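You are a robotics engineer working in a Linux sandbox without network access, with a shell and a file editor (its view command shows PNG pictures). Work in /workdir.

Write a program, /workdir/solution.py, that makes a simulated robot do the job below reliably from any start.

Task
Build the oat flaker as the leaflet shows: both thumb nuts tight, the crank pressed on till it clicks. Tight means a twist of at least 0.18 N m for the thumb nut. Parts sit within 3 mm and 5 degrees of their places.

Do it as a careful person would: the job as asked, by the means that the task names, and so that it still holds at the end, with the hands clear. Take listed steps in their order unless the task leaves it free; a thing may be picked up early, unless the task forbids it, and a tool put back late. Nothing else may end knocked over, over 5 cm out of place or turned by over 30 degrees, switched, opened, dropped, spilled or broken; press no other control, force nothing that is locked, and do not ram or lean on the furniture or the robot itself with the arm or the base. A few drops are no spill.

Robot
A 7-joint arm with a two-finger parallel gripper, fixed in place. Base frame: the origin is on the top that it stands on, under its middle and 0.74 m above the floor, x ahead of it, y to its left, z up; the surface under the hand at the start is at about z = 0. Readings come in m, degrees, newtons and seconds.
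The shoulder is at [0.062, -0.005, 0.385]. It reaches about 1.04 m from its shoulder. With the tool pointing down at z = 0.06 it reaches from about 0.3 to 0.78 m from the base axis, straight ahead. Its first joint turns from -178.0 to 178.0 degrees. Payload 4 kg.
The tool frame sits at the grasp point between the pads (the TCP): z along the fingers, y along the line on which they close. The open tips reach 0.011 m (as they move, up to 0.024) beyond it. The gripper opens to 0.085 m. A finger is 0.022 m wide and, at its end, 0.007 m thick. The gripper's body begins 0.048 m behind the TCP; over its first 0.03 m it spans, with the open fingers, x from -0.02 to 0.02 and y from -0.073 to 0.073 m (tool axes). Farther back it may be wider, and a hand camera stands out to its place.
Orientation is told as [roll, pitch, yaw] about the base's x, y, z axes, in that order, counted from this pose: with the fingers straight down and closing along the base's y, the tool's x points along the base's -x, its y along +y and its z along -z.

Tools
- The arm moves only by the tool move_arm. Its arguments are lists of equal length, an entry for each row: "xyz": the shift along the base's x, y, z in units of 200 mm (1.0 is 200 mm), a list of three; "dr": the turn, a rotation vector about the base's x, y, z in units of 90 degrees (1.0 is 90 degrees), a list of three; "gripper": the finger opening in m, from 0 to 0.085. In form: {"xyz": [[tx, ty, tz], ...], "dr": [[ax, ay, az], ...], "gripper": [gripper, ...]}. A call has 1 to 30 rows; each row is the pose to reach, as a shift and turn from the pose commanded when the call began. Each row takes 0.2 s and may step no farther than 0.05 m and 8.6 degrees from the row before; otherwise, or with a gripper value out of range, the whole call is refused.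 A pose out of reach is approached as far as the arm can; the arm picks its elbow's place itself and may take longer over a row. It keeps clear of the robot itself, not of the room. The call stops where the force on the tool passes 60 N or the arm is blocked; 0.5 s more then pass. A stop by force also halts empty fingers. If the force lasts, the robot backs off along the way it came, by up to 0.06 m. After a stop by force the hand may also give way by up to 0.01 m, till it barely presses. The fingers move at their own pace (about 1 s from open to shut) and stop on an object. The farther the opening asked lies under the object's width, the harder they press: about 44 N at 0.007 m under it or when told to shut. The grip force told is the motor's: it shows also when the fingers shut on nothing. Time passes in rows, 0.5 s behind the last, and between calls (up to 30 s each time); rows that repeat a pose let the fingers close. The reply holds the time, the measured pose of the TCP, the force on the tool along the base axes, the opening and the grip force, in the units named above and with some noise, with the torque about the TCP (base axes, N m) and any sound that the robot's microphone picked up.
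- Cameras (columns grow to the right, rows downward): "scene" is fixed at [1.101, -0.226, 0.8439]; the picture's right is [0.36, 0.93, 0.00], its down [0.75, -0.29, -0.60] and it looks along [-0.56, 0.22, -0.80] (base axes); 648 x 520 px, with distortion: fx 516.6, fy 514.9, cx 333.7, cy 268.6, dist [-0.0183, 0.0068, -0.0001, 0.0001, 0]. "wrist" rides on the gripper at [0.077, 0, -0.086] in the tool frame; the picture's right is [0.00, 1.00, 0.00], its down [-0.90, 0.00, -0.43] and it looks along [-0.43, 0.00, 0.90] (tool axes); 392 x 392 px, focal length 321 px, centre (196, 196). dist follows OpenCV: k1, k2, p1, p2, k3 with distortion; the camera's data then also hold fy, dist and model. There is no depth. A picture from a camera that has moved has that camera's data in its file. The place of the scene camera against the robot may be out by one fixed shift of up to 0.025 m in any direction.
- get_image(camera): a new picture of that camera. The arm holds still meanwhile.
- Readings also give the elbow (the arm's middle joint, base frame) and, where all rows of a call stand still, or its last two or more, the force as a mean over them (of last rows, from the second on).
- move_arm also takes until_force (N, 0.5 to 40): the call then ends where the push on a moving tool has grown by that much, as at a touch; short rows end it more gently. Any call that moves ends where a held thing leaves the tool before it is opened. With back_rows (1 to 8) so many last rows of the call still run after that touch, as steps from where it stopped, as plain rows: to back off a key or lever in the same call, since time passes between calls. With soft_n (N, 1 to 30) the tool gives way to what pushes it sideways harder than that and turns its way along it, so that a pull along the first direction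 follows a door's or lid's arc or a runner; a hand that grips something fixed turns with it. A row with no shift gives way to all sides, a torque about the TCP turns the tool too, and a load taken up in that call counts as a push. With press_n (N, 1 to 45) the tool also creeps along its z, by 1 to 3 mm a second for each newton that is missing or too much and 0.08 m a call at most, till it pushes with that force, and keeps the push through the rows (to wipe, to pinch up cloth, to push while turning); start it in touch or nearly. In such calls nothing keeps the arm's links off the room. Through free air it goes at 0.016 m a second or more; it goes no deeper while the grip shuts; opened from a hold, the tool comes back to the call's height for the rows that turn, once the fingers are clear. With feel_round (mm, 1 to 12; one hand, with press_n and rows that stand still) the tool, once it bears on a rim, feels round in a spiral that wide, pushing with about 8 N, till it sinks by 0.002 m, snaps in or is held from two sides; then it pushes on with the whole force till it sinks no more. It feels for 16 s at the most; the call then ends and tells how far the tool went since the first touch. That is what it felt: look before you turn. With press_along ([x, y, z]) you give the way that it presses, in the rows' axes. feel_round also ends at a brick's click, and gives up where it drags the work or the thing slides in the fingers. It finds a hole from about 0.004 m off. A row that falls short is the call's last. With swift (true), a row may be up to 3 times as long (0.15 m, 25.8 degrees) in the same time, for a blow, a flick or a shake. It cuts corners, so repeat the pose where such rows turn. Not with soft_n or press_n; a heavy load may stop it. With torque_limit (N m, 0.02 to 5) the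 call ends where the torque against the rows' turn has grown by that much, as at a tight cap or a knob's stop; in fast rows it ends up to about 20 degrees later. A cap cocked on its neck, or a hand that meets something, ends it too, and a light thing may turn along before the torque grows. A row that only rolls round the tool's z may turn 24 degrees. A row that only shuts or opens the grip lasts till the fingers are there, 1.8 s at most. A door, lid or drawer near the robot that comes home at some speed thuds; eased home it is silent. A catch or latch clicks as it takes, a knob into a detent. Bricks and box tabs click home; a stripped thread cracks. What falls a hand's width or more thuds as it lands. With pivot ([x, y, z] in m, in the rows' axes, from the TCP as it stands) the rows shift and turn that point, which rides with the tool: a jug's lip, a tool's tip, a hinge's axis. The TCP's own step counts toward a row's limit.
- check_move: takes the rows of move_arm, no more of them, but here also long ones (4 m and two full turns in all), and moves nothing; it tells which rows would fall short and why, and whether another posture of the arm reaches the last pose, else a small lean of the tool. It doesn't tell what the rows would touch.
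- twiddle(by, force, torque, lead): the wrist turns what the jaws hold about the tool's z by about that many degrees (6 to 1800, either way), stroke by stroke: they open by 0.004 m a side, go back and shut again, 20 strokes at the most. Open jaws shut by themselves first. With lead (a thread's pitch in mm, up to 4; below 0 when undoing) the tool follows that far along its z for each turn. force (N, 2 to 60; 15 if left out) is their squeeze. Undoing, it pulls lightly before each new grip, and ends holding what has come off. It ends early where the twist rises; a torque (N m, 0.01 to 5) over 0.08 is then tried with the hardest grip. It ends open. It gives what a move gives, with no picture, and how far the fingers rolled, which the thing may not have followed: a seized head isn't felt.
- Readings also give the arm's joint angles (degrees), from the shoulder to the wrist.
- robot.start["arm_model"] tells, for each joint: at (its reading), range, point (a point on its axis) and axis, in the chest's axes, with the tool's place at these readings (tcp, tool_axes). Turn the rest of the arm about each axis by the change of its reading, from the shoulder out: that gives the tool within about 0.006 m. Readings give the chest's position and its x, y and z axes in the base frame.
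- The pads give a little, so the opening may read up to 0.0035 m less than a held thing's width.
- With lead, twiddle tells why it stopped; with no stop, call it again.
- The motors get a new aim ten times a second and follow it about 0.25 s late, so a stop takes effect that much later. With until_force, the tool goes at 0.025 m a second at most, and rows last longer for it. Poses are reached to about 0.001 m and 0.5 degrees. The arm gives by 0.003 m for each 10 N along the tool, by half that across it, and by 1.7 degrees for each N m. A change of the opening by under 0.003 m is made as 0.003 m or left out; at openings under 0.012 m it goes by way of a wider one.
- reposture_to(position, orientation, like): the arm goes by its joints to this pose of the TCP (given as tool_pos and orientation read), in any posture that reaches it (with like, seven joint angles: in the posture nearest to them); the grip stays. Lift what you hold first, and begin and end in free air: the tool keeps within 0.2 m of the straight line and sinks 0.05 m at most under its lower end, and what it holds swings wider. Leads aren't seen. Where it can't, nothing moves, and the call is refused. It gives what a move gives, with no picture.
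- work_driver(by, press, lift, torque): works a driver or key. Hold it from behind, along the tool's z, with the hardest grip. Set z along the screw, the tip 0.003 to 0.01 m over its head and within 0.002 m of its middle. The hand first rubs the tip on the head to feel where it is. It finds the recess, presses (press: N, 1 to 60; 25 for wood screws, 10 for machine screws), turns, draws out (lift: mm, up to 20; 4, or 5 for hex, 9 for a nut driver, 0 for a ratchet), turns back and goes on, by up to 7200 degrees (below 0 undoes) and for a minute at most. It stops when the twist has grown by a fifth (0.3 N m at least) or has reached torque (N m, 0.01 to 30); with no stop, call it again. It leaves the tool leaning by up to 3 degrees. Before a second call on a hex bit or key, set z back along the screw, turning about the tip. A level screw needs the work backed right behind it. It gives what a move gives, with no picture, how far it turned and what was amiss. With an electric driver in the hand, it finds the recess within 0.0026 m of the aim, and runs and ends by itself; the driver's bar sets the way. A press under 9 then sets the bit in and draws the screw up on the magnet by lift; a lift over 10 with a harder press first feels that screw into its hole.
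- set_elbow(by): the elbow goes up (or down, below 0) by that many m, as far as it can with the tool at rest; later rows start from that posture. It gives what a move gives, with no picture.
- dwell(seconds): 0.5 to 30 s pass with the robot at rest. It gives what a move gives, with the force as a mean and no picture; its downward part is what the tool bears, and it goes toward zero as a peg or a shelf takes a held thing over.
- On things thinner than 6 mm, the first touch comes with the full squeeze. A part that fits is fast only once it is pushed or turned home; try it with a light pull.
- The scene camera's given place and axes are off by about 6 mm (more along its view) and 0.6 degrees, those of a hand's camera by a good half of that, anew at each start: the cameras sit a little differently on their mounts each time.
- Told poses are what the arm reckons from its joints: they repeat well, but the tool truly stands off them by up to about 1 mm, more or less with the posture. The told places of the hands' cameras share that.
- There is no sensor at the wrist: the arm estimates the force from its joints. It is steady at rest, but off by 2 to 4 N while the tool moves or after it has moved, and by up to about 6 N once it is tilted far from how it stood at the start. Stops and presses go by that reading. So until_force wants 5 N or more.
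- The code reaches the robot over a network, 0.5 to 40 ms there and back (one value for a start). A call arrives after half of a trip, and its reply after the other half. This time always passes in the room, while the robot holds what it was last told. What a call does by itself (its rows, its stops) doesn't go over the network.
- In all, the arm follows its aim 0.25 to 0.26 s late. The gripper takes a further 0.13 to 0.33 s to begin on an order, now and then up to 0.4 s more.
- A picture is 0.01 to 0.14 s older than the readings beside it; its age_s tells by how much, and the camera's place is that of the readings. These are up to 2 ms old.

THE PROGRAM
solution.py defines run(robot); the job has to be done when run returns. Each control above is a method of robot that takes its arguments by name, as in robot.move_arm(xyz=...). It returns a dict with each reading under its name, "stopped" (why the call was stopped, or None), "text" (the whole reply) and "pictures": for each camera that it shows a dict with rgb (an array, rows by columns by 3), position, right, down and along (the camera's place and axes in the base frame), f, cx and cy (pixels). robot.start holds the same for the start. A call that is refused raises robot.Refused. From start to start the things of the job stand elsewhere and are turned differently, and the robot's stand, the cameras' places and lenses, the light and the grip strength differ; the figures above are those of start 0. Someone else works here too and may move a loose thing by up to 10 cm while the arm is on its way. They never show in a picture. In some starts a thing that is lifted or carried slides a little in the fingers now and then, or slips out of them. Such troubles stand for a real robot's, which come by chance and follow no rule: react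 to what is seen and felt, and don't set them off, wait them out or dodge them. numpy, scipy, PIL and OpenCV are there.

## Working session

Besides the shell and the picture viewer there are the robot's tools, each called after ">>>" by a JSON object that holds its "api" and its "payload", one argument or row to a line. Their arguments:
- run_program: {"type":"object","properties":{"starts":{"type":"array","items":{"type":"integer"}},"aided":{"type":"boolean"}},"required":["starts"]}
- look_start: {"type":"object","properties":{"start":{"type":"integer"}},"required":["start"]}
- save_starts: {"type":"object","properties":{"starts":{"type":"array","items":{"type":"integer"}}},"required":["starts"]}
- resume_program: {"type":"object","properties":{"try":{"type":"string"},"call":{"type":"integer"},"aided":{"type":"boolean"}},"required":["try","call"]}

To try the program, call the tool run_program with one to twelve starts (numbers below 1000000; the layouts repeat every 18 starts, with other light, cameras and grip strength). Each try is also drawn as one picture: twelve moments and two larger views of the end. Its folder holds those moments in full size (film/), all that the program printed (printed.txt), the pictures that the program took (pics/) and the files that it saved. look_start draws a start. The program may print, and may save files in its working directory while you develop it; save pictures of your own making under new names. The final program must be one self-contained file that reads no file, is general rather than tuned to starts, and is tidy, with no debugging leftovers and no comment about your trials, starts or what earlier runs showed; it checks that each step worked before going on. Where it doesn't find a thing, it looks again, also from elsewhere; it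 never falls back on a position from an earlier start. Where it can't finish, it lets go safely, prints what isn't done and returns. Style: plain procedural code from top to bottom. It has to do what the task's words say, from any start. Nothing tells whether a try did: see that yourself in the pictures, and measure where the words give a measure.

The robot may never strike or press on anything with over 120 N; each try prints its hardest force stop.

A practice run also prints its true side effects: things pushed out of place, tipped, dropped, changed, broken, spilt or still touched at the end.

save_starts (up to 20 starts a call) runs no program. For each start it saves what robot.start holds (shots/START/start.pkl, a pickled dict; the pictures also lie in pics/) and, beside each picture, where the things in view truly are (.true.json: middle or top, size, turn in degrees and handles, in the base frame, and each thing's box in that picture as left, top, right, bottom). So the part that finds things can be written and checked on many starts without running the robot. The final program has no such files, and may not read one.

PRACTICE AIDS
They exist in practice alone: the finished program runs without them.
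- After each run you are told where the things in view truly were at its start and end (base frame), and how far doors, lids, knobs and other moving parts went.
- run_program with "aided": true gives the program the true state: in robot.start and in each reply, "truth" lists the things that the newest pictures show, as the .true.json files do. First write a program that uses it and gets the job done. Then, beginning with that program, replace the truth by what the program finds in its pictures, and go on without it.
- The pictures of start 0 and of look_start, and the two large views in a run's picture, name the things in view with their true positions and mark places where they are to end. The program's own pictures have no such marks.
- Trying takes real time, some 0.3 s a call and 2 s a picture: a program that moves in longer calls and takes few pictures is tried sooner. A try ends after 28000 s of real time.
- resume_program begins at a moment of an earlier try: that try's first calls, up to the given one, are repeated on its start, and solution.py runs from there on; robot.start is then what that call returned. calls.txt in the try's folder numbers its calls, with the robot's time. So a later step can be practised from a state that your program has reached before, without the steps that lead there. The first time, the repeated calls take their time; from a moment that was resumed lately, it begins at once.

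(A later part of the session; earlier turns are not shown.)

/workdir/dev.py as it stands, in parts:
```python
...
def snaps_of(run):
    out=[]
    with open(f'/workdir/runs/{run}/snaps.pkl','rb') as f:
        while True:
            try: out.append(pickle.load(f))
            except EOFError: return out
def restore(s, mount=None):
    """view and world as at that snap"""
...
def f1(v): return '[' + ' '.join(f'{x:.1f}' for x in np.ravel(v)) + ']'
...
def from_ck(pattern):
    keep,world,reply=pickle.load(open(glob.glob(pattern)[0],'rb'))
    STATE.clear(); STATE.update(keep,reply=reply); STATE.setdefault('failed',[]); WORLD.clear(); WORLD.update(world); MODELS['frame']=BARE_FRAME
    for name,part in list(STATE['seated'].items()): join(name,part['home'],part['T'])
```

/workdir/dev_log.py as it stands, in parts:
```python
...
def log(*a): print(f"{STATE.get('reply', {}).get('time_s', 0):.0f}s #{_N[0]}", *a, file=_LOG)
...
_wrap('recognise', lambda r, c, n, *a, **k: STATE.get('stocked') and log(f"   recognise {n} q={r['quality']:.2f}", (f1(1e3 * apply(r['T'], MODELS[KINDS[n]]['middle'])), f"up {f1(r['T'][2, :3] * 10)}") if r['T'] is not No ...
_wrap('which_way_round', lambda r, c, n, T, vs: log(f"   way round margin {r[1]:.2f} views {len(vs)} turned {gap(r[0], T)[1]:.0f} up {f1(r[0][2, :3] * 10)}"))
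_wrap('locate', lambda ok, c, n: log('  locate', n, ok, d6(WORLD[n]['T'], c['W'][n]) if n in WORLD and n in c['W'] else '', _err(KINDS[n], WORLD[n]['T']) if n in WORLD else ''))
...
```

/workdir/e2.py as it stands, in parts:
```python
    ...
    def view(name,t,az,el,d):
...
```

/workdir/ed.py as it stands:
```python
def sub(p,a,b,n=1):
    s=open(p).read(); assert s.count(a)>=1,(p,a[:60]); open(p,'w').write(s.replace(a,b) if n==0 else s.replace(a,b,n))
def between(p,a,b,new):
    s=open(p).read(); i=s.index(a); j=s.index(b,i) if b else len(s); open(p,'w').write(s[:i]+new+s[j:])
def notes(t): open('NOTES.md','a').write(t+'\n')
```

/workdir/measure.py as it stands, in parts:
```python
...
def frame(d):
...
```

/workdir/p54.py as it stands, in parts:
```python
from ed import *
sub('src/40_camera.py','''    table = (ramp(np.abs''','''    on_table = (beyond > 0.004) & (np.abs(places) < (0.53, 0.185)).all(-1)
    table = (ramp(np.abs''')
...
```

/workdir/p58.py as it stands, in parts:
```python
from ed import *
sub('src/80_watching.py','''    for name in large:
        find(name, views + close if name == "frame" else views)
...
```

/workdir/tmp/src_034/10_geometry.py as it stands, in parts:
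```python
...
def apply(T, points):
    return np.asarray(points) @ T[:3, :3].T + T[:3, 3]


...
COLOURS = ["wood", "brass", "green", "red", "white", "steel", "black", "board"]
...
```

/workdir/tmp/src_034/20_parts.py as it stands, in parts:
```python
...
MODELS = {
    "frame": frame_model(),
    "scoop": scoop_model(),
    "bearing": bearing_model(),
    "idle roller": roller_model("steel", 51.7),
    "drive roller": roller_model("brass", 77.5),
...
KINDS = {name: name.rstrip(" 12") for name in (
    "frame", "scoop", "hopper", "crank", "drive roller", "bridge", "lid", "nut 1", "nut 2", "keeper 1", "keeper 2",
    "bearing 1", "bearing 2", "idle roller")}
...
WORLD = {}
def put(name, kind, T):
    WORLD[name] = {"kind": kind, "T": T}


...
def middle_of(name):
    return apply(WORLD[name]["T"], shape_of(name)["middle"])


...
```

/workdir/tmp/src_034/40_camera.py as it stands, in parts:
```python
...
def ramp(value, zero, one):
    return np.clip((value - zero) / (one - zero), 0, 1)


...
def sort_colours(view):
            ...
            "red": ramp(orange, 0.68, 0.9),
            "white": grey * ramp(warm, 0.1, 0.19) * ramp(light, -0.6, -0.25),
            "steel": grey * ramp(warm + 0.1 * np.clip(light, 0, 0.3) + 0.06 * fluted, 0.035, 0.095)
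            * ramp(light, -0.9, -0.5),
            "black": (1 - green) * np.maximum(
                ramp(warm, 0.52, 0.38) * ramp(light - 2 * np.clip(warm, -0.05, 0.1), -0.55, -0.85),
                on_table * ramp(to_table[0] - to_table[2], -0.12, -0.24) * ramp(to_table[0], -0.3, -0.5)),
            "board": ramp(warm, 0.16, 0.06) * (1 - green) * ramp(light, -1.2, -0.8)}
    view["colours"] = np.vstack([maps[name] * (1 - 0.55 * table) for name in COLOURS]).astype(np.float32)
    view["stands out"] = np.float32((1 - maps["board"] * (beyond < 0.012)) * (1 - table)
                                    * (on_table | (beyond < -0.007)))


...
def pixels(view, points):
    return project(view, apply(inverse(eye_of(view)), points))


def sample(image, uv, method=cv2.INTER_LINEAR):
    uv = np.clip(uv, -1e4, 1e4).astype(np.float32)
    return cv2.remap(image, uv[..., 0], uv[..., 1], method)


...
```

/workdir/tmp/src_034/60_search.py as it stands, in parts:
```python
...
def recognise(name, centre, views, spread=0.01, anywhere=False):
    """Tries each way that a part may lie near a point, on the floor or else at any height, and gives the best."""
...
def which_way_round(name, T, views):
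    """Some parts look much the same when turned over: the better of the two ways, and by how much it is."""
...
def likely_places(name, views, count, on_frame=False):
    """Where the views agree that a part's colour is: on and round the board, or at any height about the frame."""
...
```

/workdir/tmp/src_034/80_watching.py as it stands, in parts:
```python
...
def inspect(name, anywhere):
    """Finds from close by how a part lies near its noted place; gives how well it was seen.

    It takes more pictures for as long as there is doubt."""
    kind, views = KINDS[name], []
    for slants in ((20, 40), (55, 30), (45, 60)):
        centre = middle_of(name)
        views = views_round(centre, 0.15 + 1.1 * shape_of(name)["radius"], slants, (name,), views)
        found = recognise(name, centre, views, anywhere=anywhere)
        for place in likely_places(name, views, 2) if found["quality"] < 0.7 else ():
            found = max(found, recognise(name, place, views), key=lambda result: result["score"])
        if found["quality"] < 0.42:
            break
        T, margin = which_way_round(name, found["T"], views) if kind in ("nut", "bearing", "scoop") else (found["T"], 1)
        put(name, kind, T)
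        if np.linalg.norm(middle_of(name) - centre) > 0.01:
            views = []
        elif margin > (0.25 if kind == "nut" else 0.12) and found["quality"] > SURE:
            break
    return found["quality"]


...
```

View /workdir/tmp/v.png

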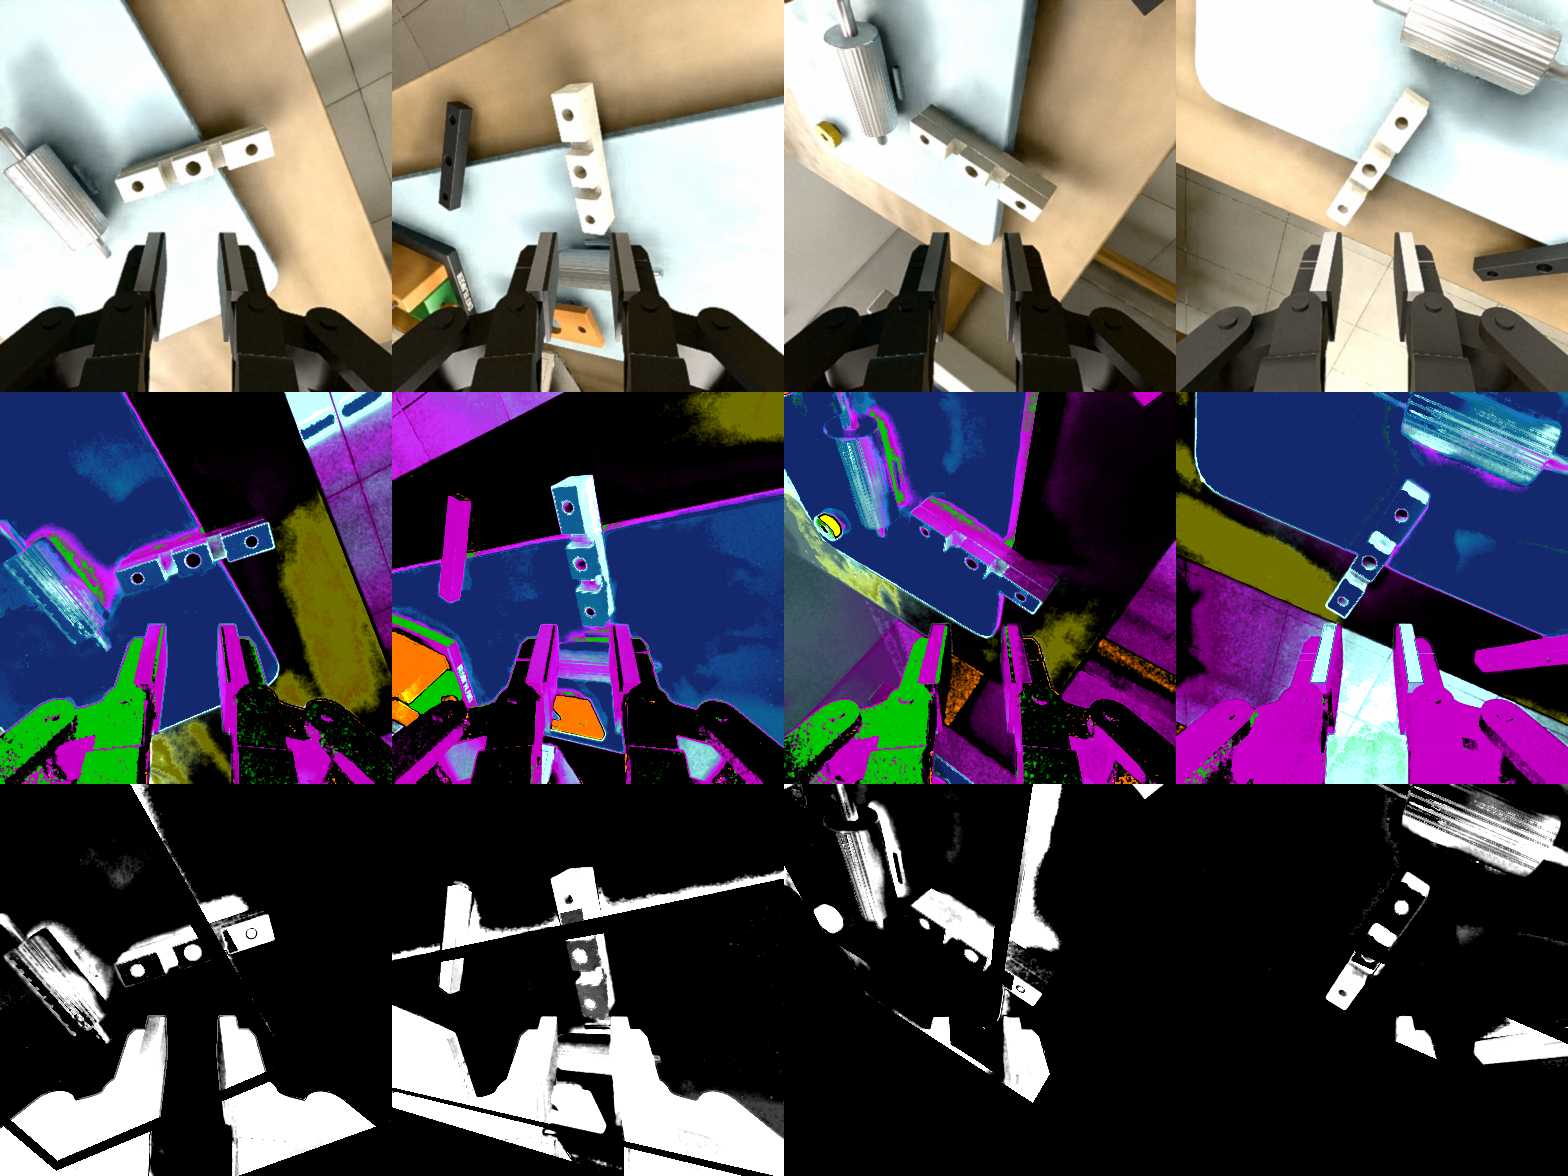

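```bash
cd /workdir && cat src/50_fit.py; cat t42.py; cat t48.py
```

```text
# ---------------------------------------------------------------- fitting outlines

EDGE_LOSS = 0.1  # pixels by which blur draws a contour in


def covered(view, points, skip=()):
    """Which points are out of sight behind the known things, the fingers or what they hold."""
    eye = eye_of(view)[:3, 3]
    result = hidden(points, eye, skip)
    for shape, T in ((hand_shape(view["opening"])["model"], view["tool"]),) + view["holding"]:
        if id(shape) not in skip:
            result |= blocked(shape, apply(inverse(T), points), apply(inverse(T), eye), 1.2 * MM)
    return result


def outline(shape, T, view, skip):
    """The indices of a model's edge samples that a view shows, and which lie on its contour."""
    eye = apply(inverse(T), eye_of(view)[:3, 3])
    first, second = [((eye - shape["point"]) * shape[side]).sum(1) > 0 for side in ("first", "second")]
    index = np.flatnonzero(np.where(shape["crease"], first | second, first != second))
    index = index[in_picture(view, pixels(view, apply(T, shape["point"][index])), 5)]
    index = index[~blocked(shape, shape["point"][index], eye, -0.3 * MM)]
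    index = index[~covered(view, apply(T, shape["point"][index]), skip)]
    return index, ((first != second) | shape["rim"])[index]


def edge_offsets(shape, T, view, seen, reach):
    """How far (pixels) the picture's edges lie off a model's, with weights and derivatives.

    The derivatives are by the thing's pose and by the camera's mount."""
    index, contour = seen
    eye = eye_of(view)
    points = apply(inverse(eye) @ T, shape["point"][index])
    uv = project(view, points)
    if reach > 2:
        reach = round(reach * np.clip(0.33 / points[:, 2].mean(), 1, 2))
    along = project(view, apply(inverse(eye) @ T, shape["point"][index] + MM * shape["tangent"][index])) - uv
    length = np.linalg.norm(along, axis=1) * points[:, 2] / (view["f"] * MM)
    along = unit(along)
    across = np.c_[-along[:, 1], along[:, 0]]
    outward = shape["point"][index] + MM * (shape["first"][index] + shape["second"][index])
    across[((project(view, apply(inverse(eye) @ T, outward)) - uv) * across).sum(1) < 0] *= -1
    steps = np.arange(-2 * reach - 1, 2 * reach + 1.1, 0.5)
    rows = uv[:, None] + steps[:, None] * across[:, None]
    profile = sum(sample(view["rgb"], rows + k * along[:, None], cv2.INTER_CUBIC) for k in (-1, 0, 1)).clip(0) / 3 + 10
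    usual = profile.mean(1, keepdims=True)
    profile = 16 * np.sqrt(profile) if reach > 1.5 else 5.7 * np.sqrt(usual) * (profile / usual) ** 1.4
    slope = np.linalg.norm(profile[:, 2:] - profile[:, :-2], axis=2)
    left, middle, right = slope[:, :-2], slope[:, 1:-1], slope[:, 2:]
    peaks = (middle > left) * (middle >= right) * middle * np.exp(-0.5 * (steps[2:-2] / reach) ** 2)
    suits = np.ones_like(peaks)
    if reach > 1.5:
        rows = np.clip(rows[:, 2:-2], 3, view["size"] - 4) + shape["colour"][index, None, None] * (0, view["size"][1])
        inner, outer = [sample(view["colours"], rows + side * across[:, None]) for side in (-2.5, 2.5)]
        suits = 0.1 + np.clip(inner - outer, 0, 0.9) * (contour & ~shape["rim"][index])[:, None]
    best = np.arange(len(index)), (peaks * suits).argmax(1)
    bend = np.minimum(left[best] - 2 * middle[best] + right[best], -1e-6)
    offset = steps[2:-2][best[1]] + np.clip(0.25 * (left[best] - right[best]) / bend, -0.5, 0.5)
    offset += EDGE_LOSS * (contour & ~shape["rim"][index])
    worth = np.where(contour, 1, 0.3) * np.minimum(length, 1)
    strength = (peaks[best] > 0) * middle[best] ** 2 / (middle[best] ** 2 + 10 ** 2)
    weight = worth * strength * suits[best] / (1 + (offset / (0.6 * reach)) ** 2) ** 2
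    local = np.c_[across, -(across * points[:, :2]).sum(1) / points[:, 2]] * view["f"] / points[:, 2:]
    world = local @ eye[:3, :3].T
    return {"offset": offset, "weight": weight, "total": worth.sum(),
            "met": worth @ (ramp(np.abs(offset), 1.5, 0.6) * ramp(middle[best], 2, 7) * (peaks[best] > 0)),
            "by pose": np.c_[np.cross(shape["point"][index] @ T[:3, :3].T, world), world],
            "by mount": -np.c_[np.cross(points, local), local]}


def trust(turns, shifts, axes=np.eye(3), lever=ORIGIN):
    """The weight of a guess that is good to so many degrees about, and mm along, the given axes.

    The shifts are those of the point at `lever` from the thing's origin."""
    spread = np.r_[np.radians(np.broadcast_to(turns, 3)), np.broadcast_to(shifts, 3) * MM]
    both = np.kron(np.eye(2), axes)
    both[:3, 3:] = np.cross(np.eye(3), lever) @ axes
    return both @ np.diag(spread ** -2.0) @ both.T


def adjust(things, views, reaches, calibrate=False):
    """Moves things (kind, T, prior, skip), and the camera's mount if asked, until the edges agree.

    Each view may stand a little off its told place. Notes the share of each contour that was met."""
    slack = np.zeros((len(views), 3))
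    guesses = [thing["T"] for thing in things]
    first = 6 + slack.size
    for count, reach in enumerate(reaches):
        H = np.diag(np.r_[np.zeros(6), np.full(slack.size, (0.6 * MM) ** -2), np.zeros(6 * len(things))])
        H[:6, :6] = trust(1, 5) if calibrate else trust(1e-5, 1e-5)
        b = -H.diagonal() * np.r_[np.zeros(6), slack.ravel(), np.zeros(6 * len(things))]
        for k, thing in enumerate(things):
            shape, own = MODELS[thing["kind"]], slice(first + 6 * k, first + 6 * k + 6)
            H[own, own], b[own] = thing["prior"], thing["prior"] @ difference(guesses[k], thing["T"])
            if count % 3 == 0:
                thing["seen"] = [outline(shape, thing["T"], view, thing["skip"]) for view in views]
            met = total = 0
            for j, (view, seen) in enumerate(zip(views, thing["seen"])):
                if len(seen[0]):
                    e = edge_offsets(shape, shifted(thing["T"], slack[j]), view, seen, reach)
                    J = np.c_[e["by mount"], e["by pose"][:, 3:], e["by pose"]]
                    columns = np.r_[0:6, 6 + 3 * j:9 + 3 * j, own]
                    H[np.ix_(columns, columns)] += (J.T * e["weight"]) @ J
                    b[columns] += (J.T * e["weight"]) @ e["offset"]
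                    met, total = met + e["met"], total + e["total"]
            thing["met"] = met / (total + 3)
        step = np.linalg.solve(H, b)
        slack += step[6:first].reshape(-1, 3)
        if calibrate:
            STATE["mount"] = STATE["mount"] @ nudged(pose(), step[:6])
        for thing, own in zip(things, step[first:].reshape(-1, 6)):
            thing["T"] = nudged(thing["T"], own)


def colouring(kind, T, views, skip):
    """How far the faces of a model that the views show have its main colour, from 0 to 1."""
    shape = MODELS[kind]
    main = shape["patches"][2] == COLOURS.index(MAIN_COLOUR.get(kind, "board" if kind == "board" else "white"))
    points, areas, colours = [rows[main] for rows in shape["patches"]]
    good = total = 0
    for view in views:
        eye = apply(inverse(T), eye_of(view)[:3, 3])
        uv = pixels(view, apply(T, points))
        size = (unit(eye - points) * unit(areas)).sum(1).clip(0) * in_picture(view, uv)
        size *= ~blocked(shape, points, eye, -0.3 * MM) & ~covered(view, apply(T, points), skip)
        good += size @ sample(view["colours"], (uv + colours[:, None] * (0, view["size"][1]))[None])[0]
        total += size.sum()
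    return (good + 0.4) / (total + 1)


def fit(kind, T, views, skip=(), prior=trust(10, 10), reaches=(6, 4, 3, 2, 2, 1.5, 1.5, 1, 1)):
    """Fits a model to the views: its pose, and how well edges and colours agree, from 0 to 1."""
    thing = {"kind": kind, "T": T, "prior": prior, "skip": skip}
    adjust([thing], views, reaches)
    return thing["T"], thing["met"] * min(1, 0.2 + 2 * colouring(kind, thing["T"], views, skip))


def calibrate(views, names):
    """Finds how the camera truly sits on the hand, together with the poses of the named things."""
    things = [dict(WORLD[name], prior=LEVEL if name == "board" else trust(5, 8), skip=(name,)) for name in names]
    adjust(things, views, (8, 6, 5, 4, 3, 2, 2, 1.5, 1.5, 1.5, 1, 1, 1), calibrate=True)
    for name, thing in zip(names, things):
        WORLD[name]["T"] = thing["T"]
"""survey detection on recorded runs: python t42.py 0|1 [runs...]"""
import sys
exec(open('dev.py').read().replace("/workdir/src/", os.environ.get('SRC','/workdir/src')+'/') if (os:=__import__('os')) else '')
def verdict(name,kind,tr,q):
    t=min([t for t in tr if KIND[t['name']]==kind],key=lambda t:np.linalg.norm(middle_of(name)-t['centre']))
    e=np.linalg.norm(middle_of(name)-t['centre'])*1e3
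    return f" {name}:{q:.2f}**{e:.0f}mm**" if e>6 else f" {name}:{q:.2f}" if q<0.6 else ''
runs=sys.argv[2:] or sorted(os.path.basename(p) for p in glob.glob('runs/02[567]_*'))
for run in runs[int(sys.argv[1])::2]:
    S=[]
    with open(f'runs/{run}/snaps.pkl','rb') as f:
        while len(S)<11: S.append(pickle.load(f))
    t0=time.time(); STATE.pop('board tones',None); n=sum('unknown' in s['world'] for s in S)
    V=[restore(dict(s,world=S[0]['world'],mount=S[0]['mount'],seated={},held=None)) for s in S[:n]]
    del WORLD['unknown']; find_board(V); put('room','room',WORLD['board']['T']); find_leaflet(V)
    large=['frame','hopper','bridge','lid']
    for name in large: find(name,V)
    C=[restore(dict(s,world=dict(WORLD),mount=STATE['mount'],seated={},held=None)) for s in S[n:n+4]]
    calibrate(V+C,[x for x in ['board']+large if x in WORLD])
    tr=truth_of(int(run[9:])); msg=''; qs=[]
    Q={}; _f=globals().setdefault('_find',find)
    def find(name,*a,**k): Q[name]=_f(name,*a,**k); return Q[name]
    for name in large: find(name,V+C if name=='frame' else V)
    find_missing(V)
    for name,kind in KINDS.items():
        q=Q[name]; qs.append(q)
        msg+=verdict(name,kind,tr,q) if name in WORLD else f' **{name} MISSING {q:.2f}**'
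    print(run[:3]+'_'+run[9:],f'{time.time()-t0:.0f}s mean {np.mean(qs):.3f}',msg,flush=True)
    if os.environ.get('DBG'):
        print('leaflet',f1(1e3*middle_of('leaflet')),[t['centre'] for t in tr if 'leaf' in t['name']])
        for name in os.environ['DBG'].split(','):
            WORLD.pop(name,None)
            for p in likely_places(name,V,8):
                r=recognise(name,p,V); print(name,f1(1e3*p),f"{r['quality']:.2f}")
exec(open('dev.py').read())
import sys
for run in sorted(os.path.basename(p) for p in glob.glob('runs/02[567]_*'))[int(sys.argv[1])::2]:
    S=[]
    with open(f'runs/{run}/snaps.pkl','rb') as f:
        while len(S)<8: S.append(pickle.load(f))
    STATE.pop('board tones',None); n=sum('unknown' in s['world'] for s in S)
    V=[restore(dict(s,world=S[0]['world'],mount=S[0]['mount'],seated={},held=None)) for s in S[:n]]
    del WORLD['unknown']; find_board(V); t0=time.time(); find_leaflet(V)
    t=[t for t in truth_of(int(run[9:])) if 'leaf' in t['name']]
    T=WORLD['leaflet']['T']; B=WORLD['board']['T']; B=B@turn(Z,180*(apply(inverse(B),middle_of('leaflet'))[1]<0))
    print(run[:3]+run[9:],int(run[9:])%18,'%.0fs'%(time.time()-t0),*((f1(1e3*((middle_of('leaflet')-t[0]['centre'])@T[:3,:3])[:2]),'%.1f'%((np.degrees(np.arctan2(T[1,0],T[0,0]))-t[0]['yaw']+90)%180-90)) if t else ('no truth',f1(1e3*apply(inverse(B),middle_of('leaflet'))[:2]))),end=' | ',flush=True)
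```

```bash
cd /workdir && python - <<'EOF'
from ed import *
sub('src/40_camera.py','''    view["colours"] = np.vstack([maps[name] * (1 - 0.55 * table) for name in COLOURS]).astype(np.float32)
''','''    for name in ("white", "steel"):  # where all is blown out, nothing speaks for or against them
        maps[name] = np.maximum(maps[name], 0.5 * ramp(view["rgb"].min(-1), 238, 248))
    view["colours"] = np.vstack([maps[name] * (1 - 0.55 * table) for name in COLOURS]).astype(np.float32)
''')
EOF
cat > t55.py <<'EOF'
"""replay recognise on the inspect views of a run: python t55.py RUN name n,n.. """
import sys
exec(open('dev.py').read().replace("/workdir/src/", os.environ.get('SRC','/workdir/src')+'/') if (os:=__import__('os')) else '')
run,name=sys.argv[1:3]
from_ck(glob.glob(f"runs/{run}/ck_*{name.replace(' ','')}.pkl")[0]); T=WORLD[name]['T']
A=snaps_of(run)
for ns in sys.argv[3:]:
    ns=eval(ns); views=[restore(s) for s in A if s['n'] in ns]; put(name,KINDS[name],T); c=middle_of(name)
    r=recognise(name,c,views); print(ns,len(views),'q %.2f'%r['quality'],f1(1e3*apply(r['T'],MODELS[KINDS[name]]['middle'])),f1(10*r['T'][2,:3]),end=' ')
    print('others',[(f1(1e3*p),round(float(recognise(name,p,views)['quality']),2)) for p in likely_places(name,views,2)])
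    print('   way round',f1(10*which_way_round(name,r['T'],views)[0][2,:3]),which_way_round(name,r['T'],views)[1])
    print('   pixel',[f1(sample(v['rgb'],pixels(v,apply(r['T'],[(0,0.026,0.021)]))[None])) for v in views])
EOF
SRC=/workdir/tmp/src_034 python t55.py 034_start95 "bearing 2" "range(101,106)" "range(101,110)" "range(120,124)" "range(120,128)"; python t55.py 034_start95 "bearing 2" "range(101,106)" "range(101,110)" "range(120,124)" "range(120,128)"
```

```text
range(101, 106) 2 q 0.53 [508.0 0.5 24.8] [0.0 0.0 10.0] others [('[544.9 -14.1 32.9]', 0.27), ('[601.1 37.7 32.9]', 0.32)]
   way round [0.0 0.0 10.0] 0.1322933722248094
   pixel ['[254.5 254.9 254.9]', '[253.8 253.7 253.6]']
range(101, 110) 4 q 0.40 [508.2 0.8 24.8] [-0.0 0.0 10.0] others [('[548.9 -10.1 32.9]', 0.4), ('[633.1 33.6 32.9]', 0.0)]
   way round [-0.0 0.0 10.0] 0.12297139289020542
   pixel ['[254.6 254.9 254.6]', '[253.5 253.9 253.2]', '[254.1 254.5 254.0]', '[253.4 253.7 253.7]']
range(120, 124) 2 q 0.45 [507.6 0.5 25.6] [-0.0 -0.0 10.0] others [('[629.1 45.7 32.9]', 0.0), ('[544.9 -14.1 32.9]', 0.25)]
   way round [0.0 0.0 10.0] 0.10709584116604409
   pixel ['[254.9 254.5 254.9]', '[253.6 254.6 254.6]']
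range(120, 128) 4 q 0.29 [508.3 0.7 24.7] [-0.0 0.0 10.0] others [('[629.1 45.7 32.9]', 0.0), ('[308.8 -49.4 32.9]', 0.4)]
   way round [-0.0 0.0 10.0] 0.13550826456533072
   pixel ['[254.7 254.6 254.9]', '[254.3 254.2 254.4]', '[253.0 253.2 253.3]', '[254.2 254.4 254.0]']
range(101, 106) 2 q 0.83 [508.0 0.5 24.8] [0.0 0.0 10.0] others [('[544.9 -14.1 32.9]', 0.76), ('[601.1 37.7 32.9]', 0.36)]
   way round [0.0 0.0 10.0] 0.23035864441500964
   pixel ['[254.5 254.9 254.9]', '[253.8 253.7 253.6]']
range(101, 110) 4 q 0.73 [508.2 0.8 24.8] [-0.0 0.0 10.0] others [('[544.9 -10.1 32.9]', 0.73), ('[629.1 33.7 32.9]', 0.0)]
   way round [-0.0 0.0 10.0] 0.20766165604254638
   pixel ['[254.6 254.9 254.6]', '[253.5 253.9 253.2]', '[254.1 254.5 254.0]', '[253.4 253.7 253.7]']
range(120, 124) 2 q 0.82 [507.6 0.5 24.7] [0.0 0.0 10.0] others [('[629.1 45.7 32.9]', 0.0), ('[540.9 -14.1 32.9]', 0.82)]
   way round [0.0 0.0 10.0] 0.2234207787766005
   pixel ['[254.9 254.5 254.6]', '[253.5 254.4 254.0]']
range(120, 128) 4 q 0.63 [508.3 0.7 24.7] [-0.0 0.0 10.0] others [('[629.1 45.7 32.9]', 0.0), ('[308.8 -49.4 32.9]', 0.41)]
   way round [-0.0 0.0 10.0] 0.21158639535665325
   pixel ['[254.7 254.6 254.9]', '[254.2 254.1 254.4]', '[253.0 253.2 253.3]', '[254.1 254.4 254.0]']
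```

```bash
cd /workdir && python - <<'EOF'
from ed import *
sub('src/80_watching.py','''            found = max(found, recognise(name, place, views), key=lambda result: result["score"])
''','''            if np.linalg.norm(place - centre) < 0.14:
                found = max(found, recognise(name, place, views), key=lambda result: result["score"])
''')
notes('after 034: blown-out pixels neutral for white/steel; inspect alternatives within 0.14 m')
EOF
grep -B14 -A3 "check_seat .* False" runs/034_start96/log.txt | grep -v "feel left" | cut -c1-170; echo; grep -B5 -A2 "bring_to_seat False" runs/034_start*/log.txt | cut -c10-190; echo;  grep -B6 "take .* False" runs/034_start105/log.txt | cut -c1-170
(python t42.py 0 > tmp/t42_0.txt 2>&1 &); (python t42.py 1 > tmp/t42_1.txt 2>&1 &)
```

```text
941s #452   locate bridge True turn[0.0 0.0 0.0] shift[0.4 -0.3 0.1] ERR[-0.2 -0.9 -0.2] tilt 0/0
941s #452   plan bridge cost 4.2 x1 w48 G[0.0 0.0 25.5] dir[0.0 0.0 -10.0] tilts 0,1 open 62 1s
954s #461    grip q=0.79 turn[0.0 -0.0 -0.1] shift[0.8 -0.0 0.0] ERR[-1.9 0.5 0.6] tilt 0/0
954s #461   take bridge True w 0.048 F 38.7
962s #464    move_arm stopped: stopped in row 6: the held thing left the tool; the commanded  F [-0.1, 1.3, -0.4] w 0.0371 {}
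963s #464    travel failed
963s #464   bring_to_seat False
964s #465   put_aside None
967s #469    frame True turn[0.0 0.0 -0.0] shift[1.9 0.7 0.0] ERR[1.5 -0.7 0.3] tilt 1/1
967s #469   locate_frame None
981s #473    frame True turn[-0.0 0.0 0.1] shift[0.7 -0.8 0.0] ERR[1.7 -1.6 0.4] tilt 1/1
998s #479    frame True turn[-0.1 0.0 0.1] shift[-2.0 -0.2 -0.6] ERR[-0.1 -1.2 1.2] tilt 1/1
998s #479   check_seat bridge False turn[-0.3 1.6 0.8] shift[1.1 0.7 1.6]  ERR[23.7 -8.5 -9.7] tilt 3/26
1018s #493   board turn[0.0 0.0 0.1] shift[0.8 1.0 -0.0]
1031s #501    recognise bridge q=0.97 ('[461.3 -375.5 130.7]', 'up [-0.3 4.4 9.0]')
1036s #505    recognise bridge q=0.91 ('[461.3 -376.6 131.3]', 'up [-0.3 4.4 9.0]')

start100/log.txt-305s #144    feel left 0.5 F [0.5 0.6 0.0]
start100/log.txt-307s #147    grip q=0.92 turn[-0.0 -0.1 0.1] shift[0.5 0.2 -0.0] ERR[-0.1 -1.3 0.2] tilt 0/0
start100/log.txt-307s #147   take bearing 2 True w 0.016 F 26.3
start100/log.txt-307s #148    reposture_to stopped: the held thing left the tool; the commanded pose is now the me F [-0.2, 1.4, 0.0] w 0.0 {}
start100/log.txt-310s #148    travel failed
start100/log.txt:310s #148   bring_to_seat False
start100/log.txt-310s #148   put_aside None
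start100/log.txt-316s #152    frame True turn[-0.0 0.0 -0.0] shift[0.3 0.2 -0.0] ERR[-0.2 -0.3 -0.3] tilt 0/0

start103/log.txt-1402s #561    feel left 0.6 F [2.2 -2.9 -0.4]
start103/log.txt-1405s #564    grip q=0.68 turn[0.0 -0.0 0.0] shift[0.5 0.0 -0.0] ERR[0.7 -0.5 -0.2] tilt 90/90
start103/log.txt-1405s #564   take crank True w 0.0202 F 28.8
start103/log.txt-1414s #567    grip q=0.78 turn[0.0 -0.0 0.0] shift[0.1 0.1 -0.0] ERR[0.5 1.1 -0.5] tilt 90/90
start103/log.txt-1414s #567    frame False turn[0.0 0.0 0.0] shift[0.0 0.0 0.0] ERR[0.2 1.0 -0.2] tilt 0/0
start103/log.txt:1414s #567   bring_to_seat False
start103/log.txt-1422s #570    grip q=0.71 turn[0.0 -0.0 0.0] shift[-0.0 0.0 -0.0] ERR[-0.5 -1.7 -0.2] tilt 90/90
start103/log.txt-1427s #573    feel left 1.0 F [-0.9 -0.1 2.3]

start105/log.txt-157s #68    grip q=0.85 turn[-0.1 -0.1 0.1] shift[0.1 -0.0 0.0] ERR[-0.3 0.2 -0.0] tilt 0/0
start105/log.txt-157s #68    frame True turn[0.0 0.0 0.5] shift[-0.8 7.1 -0.0] ERR[-0.2 -9.3 -0.2] tilt 0/0
start105/log.txt-159s #70    feel left 0.3 F [-0.6 -1.7 0.3]
start105/log.txt-159s #71    move_arm stopped: stopped in row 19: the force on the tool changed by as much as F [0.9, -4.3, -0.1] w 0.0032 {}
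start105/log.txt-164s #71    feel left 7.8 F [0.9 -4.3 -0.1]
start105/log.txt:164s #71   bring_to_seat False
start105/log.txt-167s #72    feel left 0.3 F [0.3 -1.4 0.0]
start105/log.txt-172s #76    grip q=0.80 turn[-0.1 -0.0 0.2] shift[0.1 0.1 0.0] ERR[-0.6 -0.2 -0.3] tilt 0/2

start91/log.txt-336s #178    grip q=0.83 turn[0.0 0.0 0.0] shift[-0.2 0.1 -0.0] ERR[0.7 -0.0 -0.2] tilt 90/90
start91/log.txt-336s #178    frame True turn[0.0 0.0 -0.1] shift[0.6 -0.5 0.0] ERR[1.0 -0.4 0.3] tilt 0/0
start91/log.txt-341s #181    feel left 0.9 F [1.0 -0.3 0.7]
start91/log.txt-341s #182    grip q=0.86 turn[0.0 -0.0 -0.0] shift[0.5 0.1 -0.0] ERR[1.2 -0.8 -0.0] tilt 90/90
start91/log.txt-341s #182    frame False turn[0.0 0.0 0.0] shift[0.0 0.0 0.0] ERR[1.0 -0.5 0.3] tilt 0/0
start91/log.txt:341s #182   bring_to_seat False
start91/log.txt-346s #183    feel left 0.5 F [0.8 -0.5 -4.2]
start91/log.txt-356s #187    grip q=0.91 turn[-0.0 -0.0 -0.0] shift[-0.4 0.1 -0.0] ERR[-0.6 -0.3 -0.1] tilt 90/90

start94/log.txt-192s #87    grip q=0.90 turn[0.0 -0.1 -0.0] shift[0.0 -0.0 0.0] ERR[-0.5 -0.0 -1.2] tilt 0/1
start94/log.txt-192s #87    frame True turn[0.0 -0.0 -0.5] shift[0.2 8.4 -0.0] ERR[-0.1 10.0 -0.5] tilt 0/0
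start94/log.txt-195s #89    feel left 0.6 F [0.6 0.6 -0.4]
start94/log.txt-195s #90    move_arm stopped: stopped in row 19: the force on the tool changed by as much as F [1.8, 3.6, -2.2] w 0.0026 {}
start94/log.txt-199s #90    feel left 9.5 F [1.8 3.6 -2.2]
start94/log.txt:199s #90   bring_to_seat False
start94/log.txt-202s #91    feel left 1.4 F [0.2 0.3 -0.4]
start94/log.txt-208s #95    grip q=0.82 turn[0.0 -0.0 -0.1] shift[0.4 -0.1 0.0] ERR[-0.1 -0.2 -1.7] tilt 1/2

start94/log.txt-258s #125    grip q=0.80 turn[-0.0 0.1 0.1] shift[0.1 0.1 0.0] ERR[-0.3 0.1 -0.9] tilt 0/1
start94/log.txt-258s #125    frame True turn[0.0 -0.0 -0.7] shift[-0.6 8.6 -0.0] ERR[0.6 -9.7 -0.5] tilt 0/0
start94/log.txt-262s #127    feel left 0.7 F [1.3 -0.1 -0.1]
start94/log.txt-262s #128    move_arm stopped: stopped in row 19: the force on the tool changed by as much as F [0.1, 2.6, -0.1] w 0.0026 {}
start94/log.txt-266s #128    feel left 9.2 F [0.1 2.6 -0.1]
start94/log.txt:266s #128   bring_to_seat False
start94/log.txt-269s #129    feel left 1.4 F [0.0 0.3 -1.0]
start94/log.txt-283s #134    grip q=0.84 turn[-0.1 -0.1 0.1] shift[0.1 0.1 0.1] ERR[-0.1 -0.8 -1.2] tilt 0/2

start96/log.txt-203s #87    feel left 0.4 F [0.4 0.5 0.7]
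start96/log.txt-203s #88    grip q=0.85 turn[-0.0 -0.0 -0.0] shift[0.1 0.0 0.0] ERR[0.5 -0.4 0.0] tilt 0/1
start96/log.txt-203s #88    frame True turn[-0.0 -0.0 1.3] shift[-1.2 -0.4 -0.0] ERR[-0.4 -1.3 1.0] tilt 0/0
start96/log.txt-204s #90    move_arm stopped: stopped in row 4: the force on the tool changed by as much as  F [-1.0, 0.9, 1.2] w 0.0027 {}
start96/log.txt-205s #90    feel left 4.1 F [-1.0 0.9 1.2]
start96/log.txt:205s #90   bring_to_seat False
start96/log.txt-208s #91    feel left 0.5 F [-0.7 -0.3 -0.5]
start96/log.txt-216s #95    grip q=0.76 turn[-0.1 -0.1 0.0] shift[-0.2 0.1 0.1] ERR[-0.1 -0.1 0.0] tilt 0/1

start96/log.txt-556s #282    feel left 0.9 F [-1.1 -0.1 0.1]
start96/log.txt-559s #285    grip q=0.84 turn[0.1 0.0 -0.1] shift[1.0 -0.1 -0.0] ERR[1.3 0.7 1.6] tilt 165/15
start96/log.txt-559s #285   take keeper 1 True w 0.016 F 39.7
start96/log.txt-559s #286    reposture_to stopped: the held thing left the tool; the commanded pose is now the me F [0.2, 1.6, 0.8] w 0.0 {}
start96/log.txt-564s #286    travel failed
start96/log.txt:564s #286   bring_to_seat False
start96/log.txt-564s #286   put_aside None
start96/log.txt-569s #290    frame True turn[0.0 0.0 -0.2] shift[2.0 -0.0 0.0] ERR[1.8 0.4 0.6] tilt 2/2

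start96/log.txt-951s #458    feel left 0.6 F [-0.7 0.1 2.1]
start96/log.txt-954s #461    grip q=0.79 turn[0.0 -0.0 -0.1] shift[0.8 -0.0 0.0] ERR[-1.9 0.5 0.6] tilt 0/0
start96/log.txt-954s #461   take bridge True w 0.048 F 38.7
start96/log.txt-962s #464    move_arm stopped: stopped in row 6: the held thing left the tool; the commanded  F [-0.1, 1.3, -0.4] w 0.0371 {}
start96/log.txt-963s #464    travel failed
start96/log.txt:963s #464   bring_to_seat False
start96/log.txt-964s #465    feel left 0.4 F [-0.1 1.2 0.4]
start96/log.txt-964s #465   put_aside None

start98/log.txt-505s #257    feel left 3.1 F [1.7 -0.6 0.5]
start98/log.txt-505s #258    grip q=0.74 turn[0.0 -3.1 -0.1] shift[-1.1 -0.1 -0.5] ERR[-1.3 0.5 0.5] tilt 3/4
start98/log.txt-506s #259    feel left 1.4 F [2.6 -1.4 3.5]
start98/log.txt-506s #260    move_arm stopped: stopped in row 3: the force on the tool changed by as much as  F [-0.5, 0.2, 9.3] w 0.0075 {}
start98/log.txt-507s #260    feel left 14.0 F [-0.5 0.2 9.3]
start98/log.txt:507s #260   bring_to_seat False
start98/log.txt-507s #261    move_arm stopped: stopped in row 7: the held thing left the tool; the commanded  F [0.0, 1.6, 0.7] w 0.0 {}
start98/log.txt-509s #261    feel left 17.2 F [0.0 1.6 0.7]

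61s #30 INSTALL scoop
96s #34    recognise scoop q=0.96 ('[10.9 -328.7 32.0]', 'up [0.0 0.0 10.0]')
96s #34    way round margin 0.30 views 2 turned 0 up [0.0 0.0 10.0]
96s #34   locate scoop True turn[1.2 4.8 -0.8] shift[1.2 1.2 2.1] ERR[0.9 -0.7 -0.0] tilt 0/0
96s #34   plan scoop cost 5.0 x1 w2 G[0.0 -41.6 54.2] dir[0.0 0.0 -10.0] tilts 0,0 open 16 1s
118s #41    feel left 0.5 F [-0.4 -3.5 0.7]
122s #44   take scoop False w 0.016 F 0.1
```

```bash
cd /workdir && sed -n '/INSTALL scoop/,/INSTALLED scoop/p' runs/034_start94/log.txt | grep -v "feel left" | cut -c1-140 | head -50; python - <<'EOF'
import cv2,glob,numpy as np
fs=[]
for r,n in (('94','0087'),('94','0125'),('105','0068'),('91','0182'),('103','0567'),('96','0088')):
    fs+=sorted(glob.glob(f'/workdir/runs/034_start{r}/d{n}_*frame.jpg'))[:1]
print(fs)
ims=[cv2.resize(cv2.imread(f),(560,560),interpolation=cv2.INTER_AREA) for f in fs]
cv2.imwrite('/workdir/tmp/v.png',np.vstack([np.hstack(ims[:3]),np.hstack(ims[3:6])]))
EOF
```

```text
54s #28 INSTALL scoop
117s #46    frame True turn[0.0 0.1 0.4] shift[-0.6 -0.3 0.5] ERR[0.5 0.2 -0.9] tilt 0/0
117s #46   measure_frame True
139s #60   board turn[-0.0 -0.0 -0.0] shift[-1.0 -0.2 0.0]
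154s #68    recognise scoop q=0.88 ('[273.8 -189.2 31.9]', 'up [0.0 -0.0 10.0]')
154s #68    way round margin 0.23 views 2 turned 0 up [0.0 -0.1 10.0]
154s #68   locate scoop True turn[0.5 0.4 -0.4] shift[1.7 1.6 -0.8] ERR[-0.1 0.8 -0.0] tilt 0/0
154s #68   plan scoop cost 4.9 x1 w2 G[0.0 -41.6 54.2] dir[0.0 0.0 -10.0] tilts 0,0 open 16 1s
178s #78    grip q=0.93 turn[0.0 -0.1 0.0] shift[-0.6 0.0 0.0] ERR[-0.5 -0.3 -0.1] tilt 1/0
178s #78   take scoop True w 0.0026 F 36.4
188s #83    grip q=0.90 turn[0.0 -0.1 -0.0] shift[0.0 -0.0 0.0] ERR[-0.6 0.0 -0.8] tilt 0/1
188s #83    frame True turn[-0.0 0.0 0.6] shift[-0.8 2.2 -0.0] ERR[0.1 1.6 -0.5] tilt 0/0
192s #87    grip q=0.90 turn[0.0 -0.1 -0.0] shift[0.0 -0.0 0.0] ERR[-0.5 -0.0 -1.2] tilt 0/1
192s #87    frame True turn[0.0 -0.0 -0.5] shift[0.2 8.4 -0.0] ERR[-0.1 10.0 -0.5] tilt 0/0
195s #90    move_arm stopped: stopped in row 19: the force on the tool changed by as much as F [1.8, 3.6, -2.2] w 0.0026 {}
199s #90   bring_to_seat False
208s #95    grip q=0.82 turn[0.0 -0.0 -0.1] shift[0.4 -0.1 0.0] ERR[-0.1 -0.2 -1.7] tilt 1/2
214s #100   let_go None
214s #100   set_down True
214s #100   put_aside None
219s #104    frame True turn[0.0 -0.0 -0.0] shift[0.5 -10.0 0.0] ERR[-0.7 0.3 -0.2] tilt 0/0
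219s #104   locate_frame None
226s #108    recognise scoop q=0.89 ('[494.1 173.2 32.5]', 'up [-0.1 -0.0 10.0]')
226s #108    way round margin 0.18 views 2 turned 0 up [-0.1 -0.0 10.0]
226s #108   locate scoop True turn[0.0 -0.3 -0.1] shift[0.6 2.3 -0.5] ERR[1.1 0.1 0.1] tilt 1/0
226s #108   plan scoop cost 5.8 x1 w2 G[0.0 -41.6 54.2] dir[0.0 0.0 -10.0] tilts 1,0 open 16 2s
248s #117    grip q=0.76 turn[0.0 -0.1 0.0] shift[-0.5 0.1 -0.0] ERR[0.6 -0.2 0.1] tilt 0/0
248s #117   take scoop True w 0.0026 F 37.4
254s #121    grip q=0.81 turn[-0.1 -0.0 0.1] shift[0.0 0.1 0.0] ERR[0.5 -0.7 -0.4] tilt 0/0
254s #121    frame True turn[-0.0 0.0 0.1] shift[0.6 1.2 0.0] ERR[1.2 -1.2 -0.5] tilt 0/0
258s #125    grip q=0.80 turn[-0.0 0.1 0.1] shift[0.1 0.1 0.0] ERR[-0.3 0.1 -0.9] tilt 0/1
258s #125    frame True turn[0.0 -0.0 -0.7] shift[-0.6 8.6 -0.0] ERR[0.6 -9.7 -0.5] tilt 0/0
262s #128    move_arm stopped: stopped in row 19: the force on the tool changed by as much as F [0.1, 2.6, -0.1] w 0.0026 {}
266s #128   bring_to_seat False
283s #134    grip q=0.84 turn[-0.1 -0.1 0.1] shift[0.1 0.1 0.1] ERR[-0.1 -0.8 -1.2] tilt 0/2
290s #139   let_go None
290s #139   set_down True
290s #139   put_aside None
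295s #143    frame True turn[-0.0 0.0 0.8] shift[-0.3 -10.7 0.0] ERR[0.3 0.9 -0.7] tilt 0/0
295s #143   locate_frame None
302s #147    recognise scoop q=0.89 ('[492.2 170.9 32.1]', 'up [-0.0 0.0 10.0]')
302s #147    way round margin 0.26 views 2 turned 0 up [0.0 0.0 10.0]
302s #147   locate scoop True turn[0.0 -0.3 0.2] shift[-1.1 0.6 0.3] ERR[0.2 0.9 0.2] tilt 0/0
302s #147   plan scoop cost 6.8 x1 w2 G[3.4 -41.6 55.9] dir[2.6 0.0 -9.7] tilts 15,15 open 16 3s
320s #156    grip q=0.88 turn[0.0 -0.1 -0.0] shift[1.0 0.1 -0.0] ERR[0.3 -1.5 -0.8] tilt 1/0
320s #156   take scoop True w 0.0026 F 36.4
334s #161    grip q=0.89 turn[-0.0 -0.1 0.1] shift[0.3 -0.0 -0.0] ERR[1.2 -1.1 -0.8] tilt 0/1
334s #161    frame True turn[-0.0 0.0 0.2] shift[1.0 2.6 0.0] ERR[1.2 -1.6 -0.2] tilt 0/0
339s #165    grip q=0.87 turn[-0.0 -0.0 0.1] shift[-0.1 -0.0 -0.0] ERR[1.0 -0.7 -0.8] tilt 0/1
339s #165    frame True turn[0.0 -0.0 -0.3] shift[-0.0 -0.1 0.0] ERR[1.2 -1.5 -0.2] tilt 0/0
['/workdir/runs/034_start94/d0087_5_frame.jpg', '/workdir/runs/034_start94/d0125_1_frame.jpg', '/workdir/runs/034_start105/d0068_5_frame.jpg', '/workdir/runs/034_start91/d0182_5_frame.jpg', '/workdir/runs/034_start103/d0567_3_frame.jpg', '/workdir/runs/034_start96/d0088_5_frame.jpg']
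```

View /workdir/tmp/v.png

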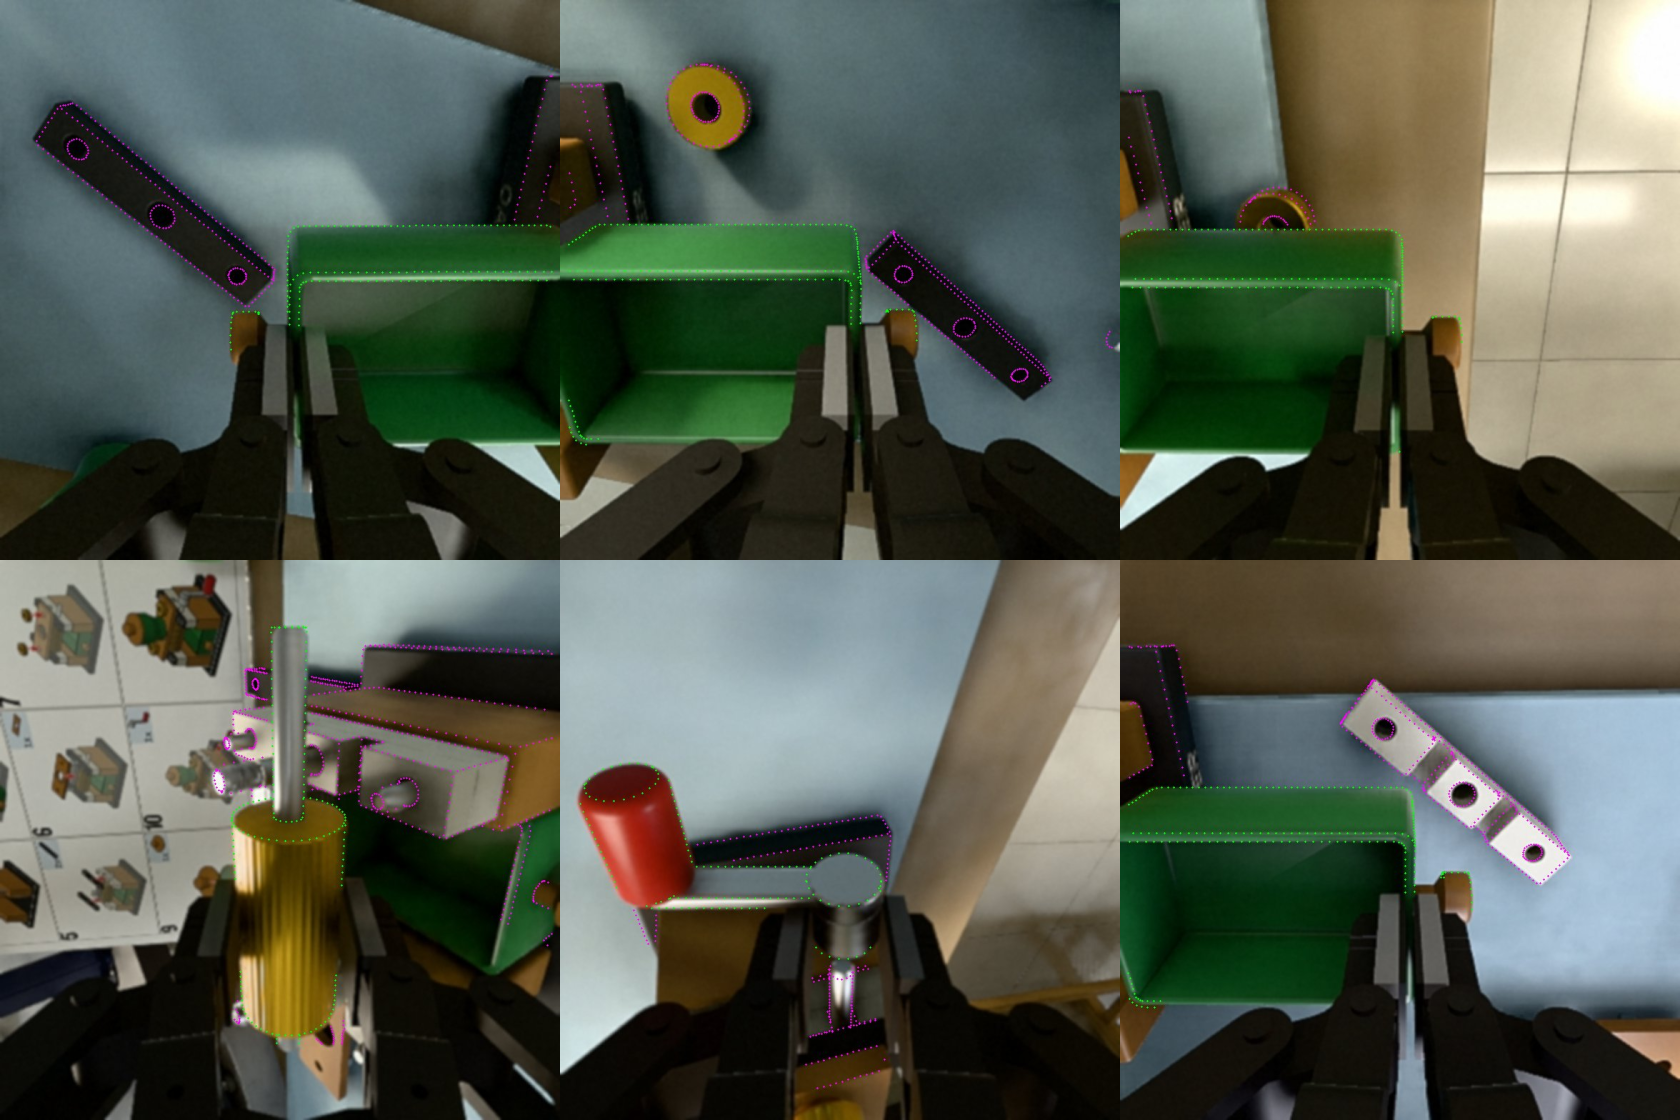

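```bash
cd /workdir && python - <<'EOF'
from ed import *
notes('034: single-view see_frame jumps 8mm with scoop (only corner in view; 94,105) and false-fails (91 roller,103 crank) -> t56.py stats')
import re,glob,numpy as np,pickle
rows=[]
for f in sorted(glob.glob('runs/02[79]_*/log.txt')+glob.glob('runs/03[14]_*/log.txt')):
    part=None; prev=None
    for l in open(f):
        m=re.match(r'\d+s #(\d+) +(.*)',l)
        if not m: continue
        n,t=int(m[1]),m[2]
        if t.startswith('INSTALL '): part=t[8:]
        g=re.match(r'frame (\w+) turn\[(.*?)\] shift\[(.*?)\] ERR\[(.*?)\]',t)
        if g and prev and prev[0]==n and prev[1].startswith('grip'):
            sh=np.array(g[3].split(),float); er=np.array(g[4].split(),float)
            rows.append((f.split('/')[1],n,part,g[1]=='True',np.linalg.norm(sh),np.linalg.norm(er)))
        prev=(n,t)
print(len(rows))
for r in rows:
    if not r[3] or r[4]>3.5 or r[5]>3.5: print(r[0][:3],r[0][9:],r[1],r[2],r[3],'shift %.1f err %.1f'%r[4:])
pickle.dump(rows,open('tmp/single.pkl','wb'))
EOF
cat tmp/t42_0.txt tmp/t42_1.txt
```

```text
889
027 56 603 crank True shift 2.6 err 3.8
027 56 607 crank True shift 1.7 err 4.2
027 57 783 crank True shift 4.1 err 3.4
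027 60 551 crank True shift 4.6 err 2.8
029 77 692 crank True shift 2.4 err 4.1
029 77 738 crank True shift 3.2 err 4.1
029 79 50 scoop True shift 1.3 err 3.7
029 79 525 crank True shift 3.8 err 3.0
029 80 623 crank False shift 0.0 err 1.2
029 87 49 scoop True shift 7.5 err 9.3
029 87 140 scoop True shift 3.7 err 4.4
029 87 175 scoop True shift 3.1 err 3.5
029 87 179 scoop True shift 4.2 err 3.8
029 87 219 scoop True shift 19.0 err 17.9
029 87 303 scoop True shift 3.5 err 3.8
029 87 306 scoop True shift 3.6 err 3.6
034 103 567 crank False shift 0.0 err 1.0
034 105 68 scoop True shift 7.1 err 9.3
034 105 565 crank True shift 4.6 err 3.2
034 91 182 drive roller False shift 0.0 err 1.2
034 94 87 scoop True shift 8.4 err 10.0
034 94 125 scoop True shift 8.6 err 9.7
```

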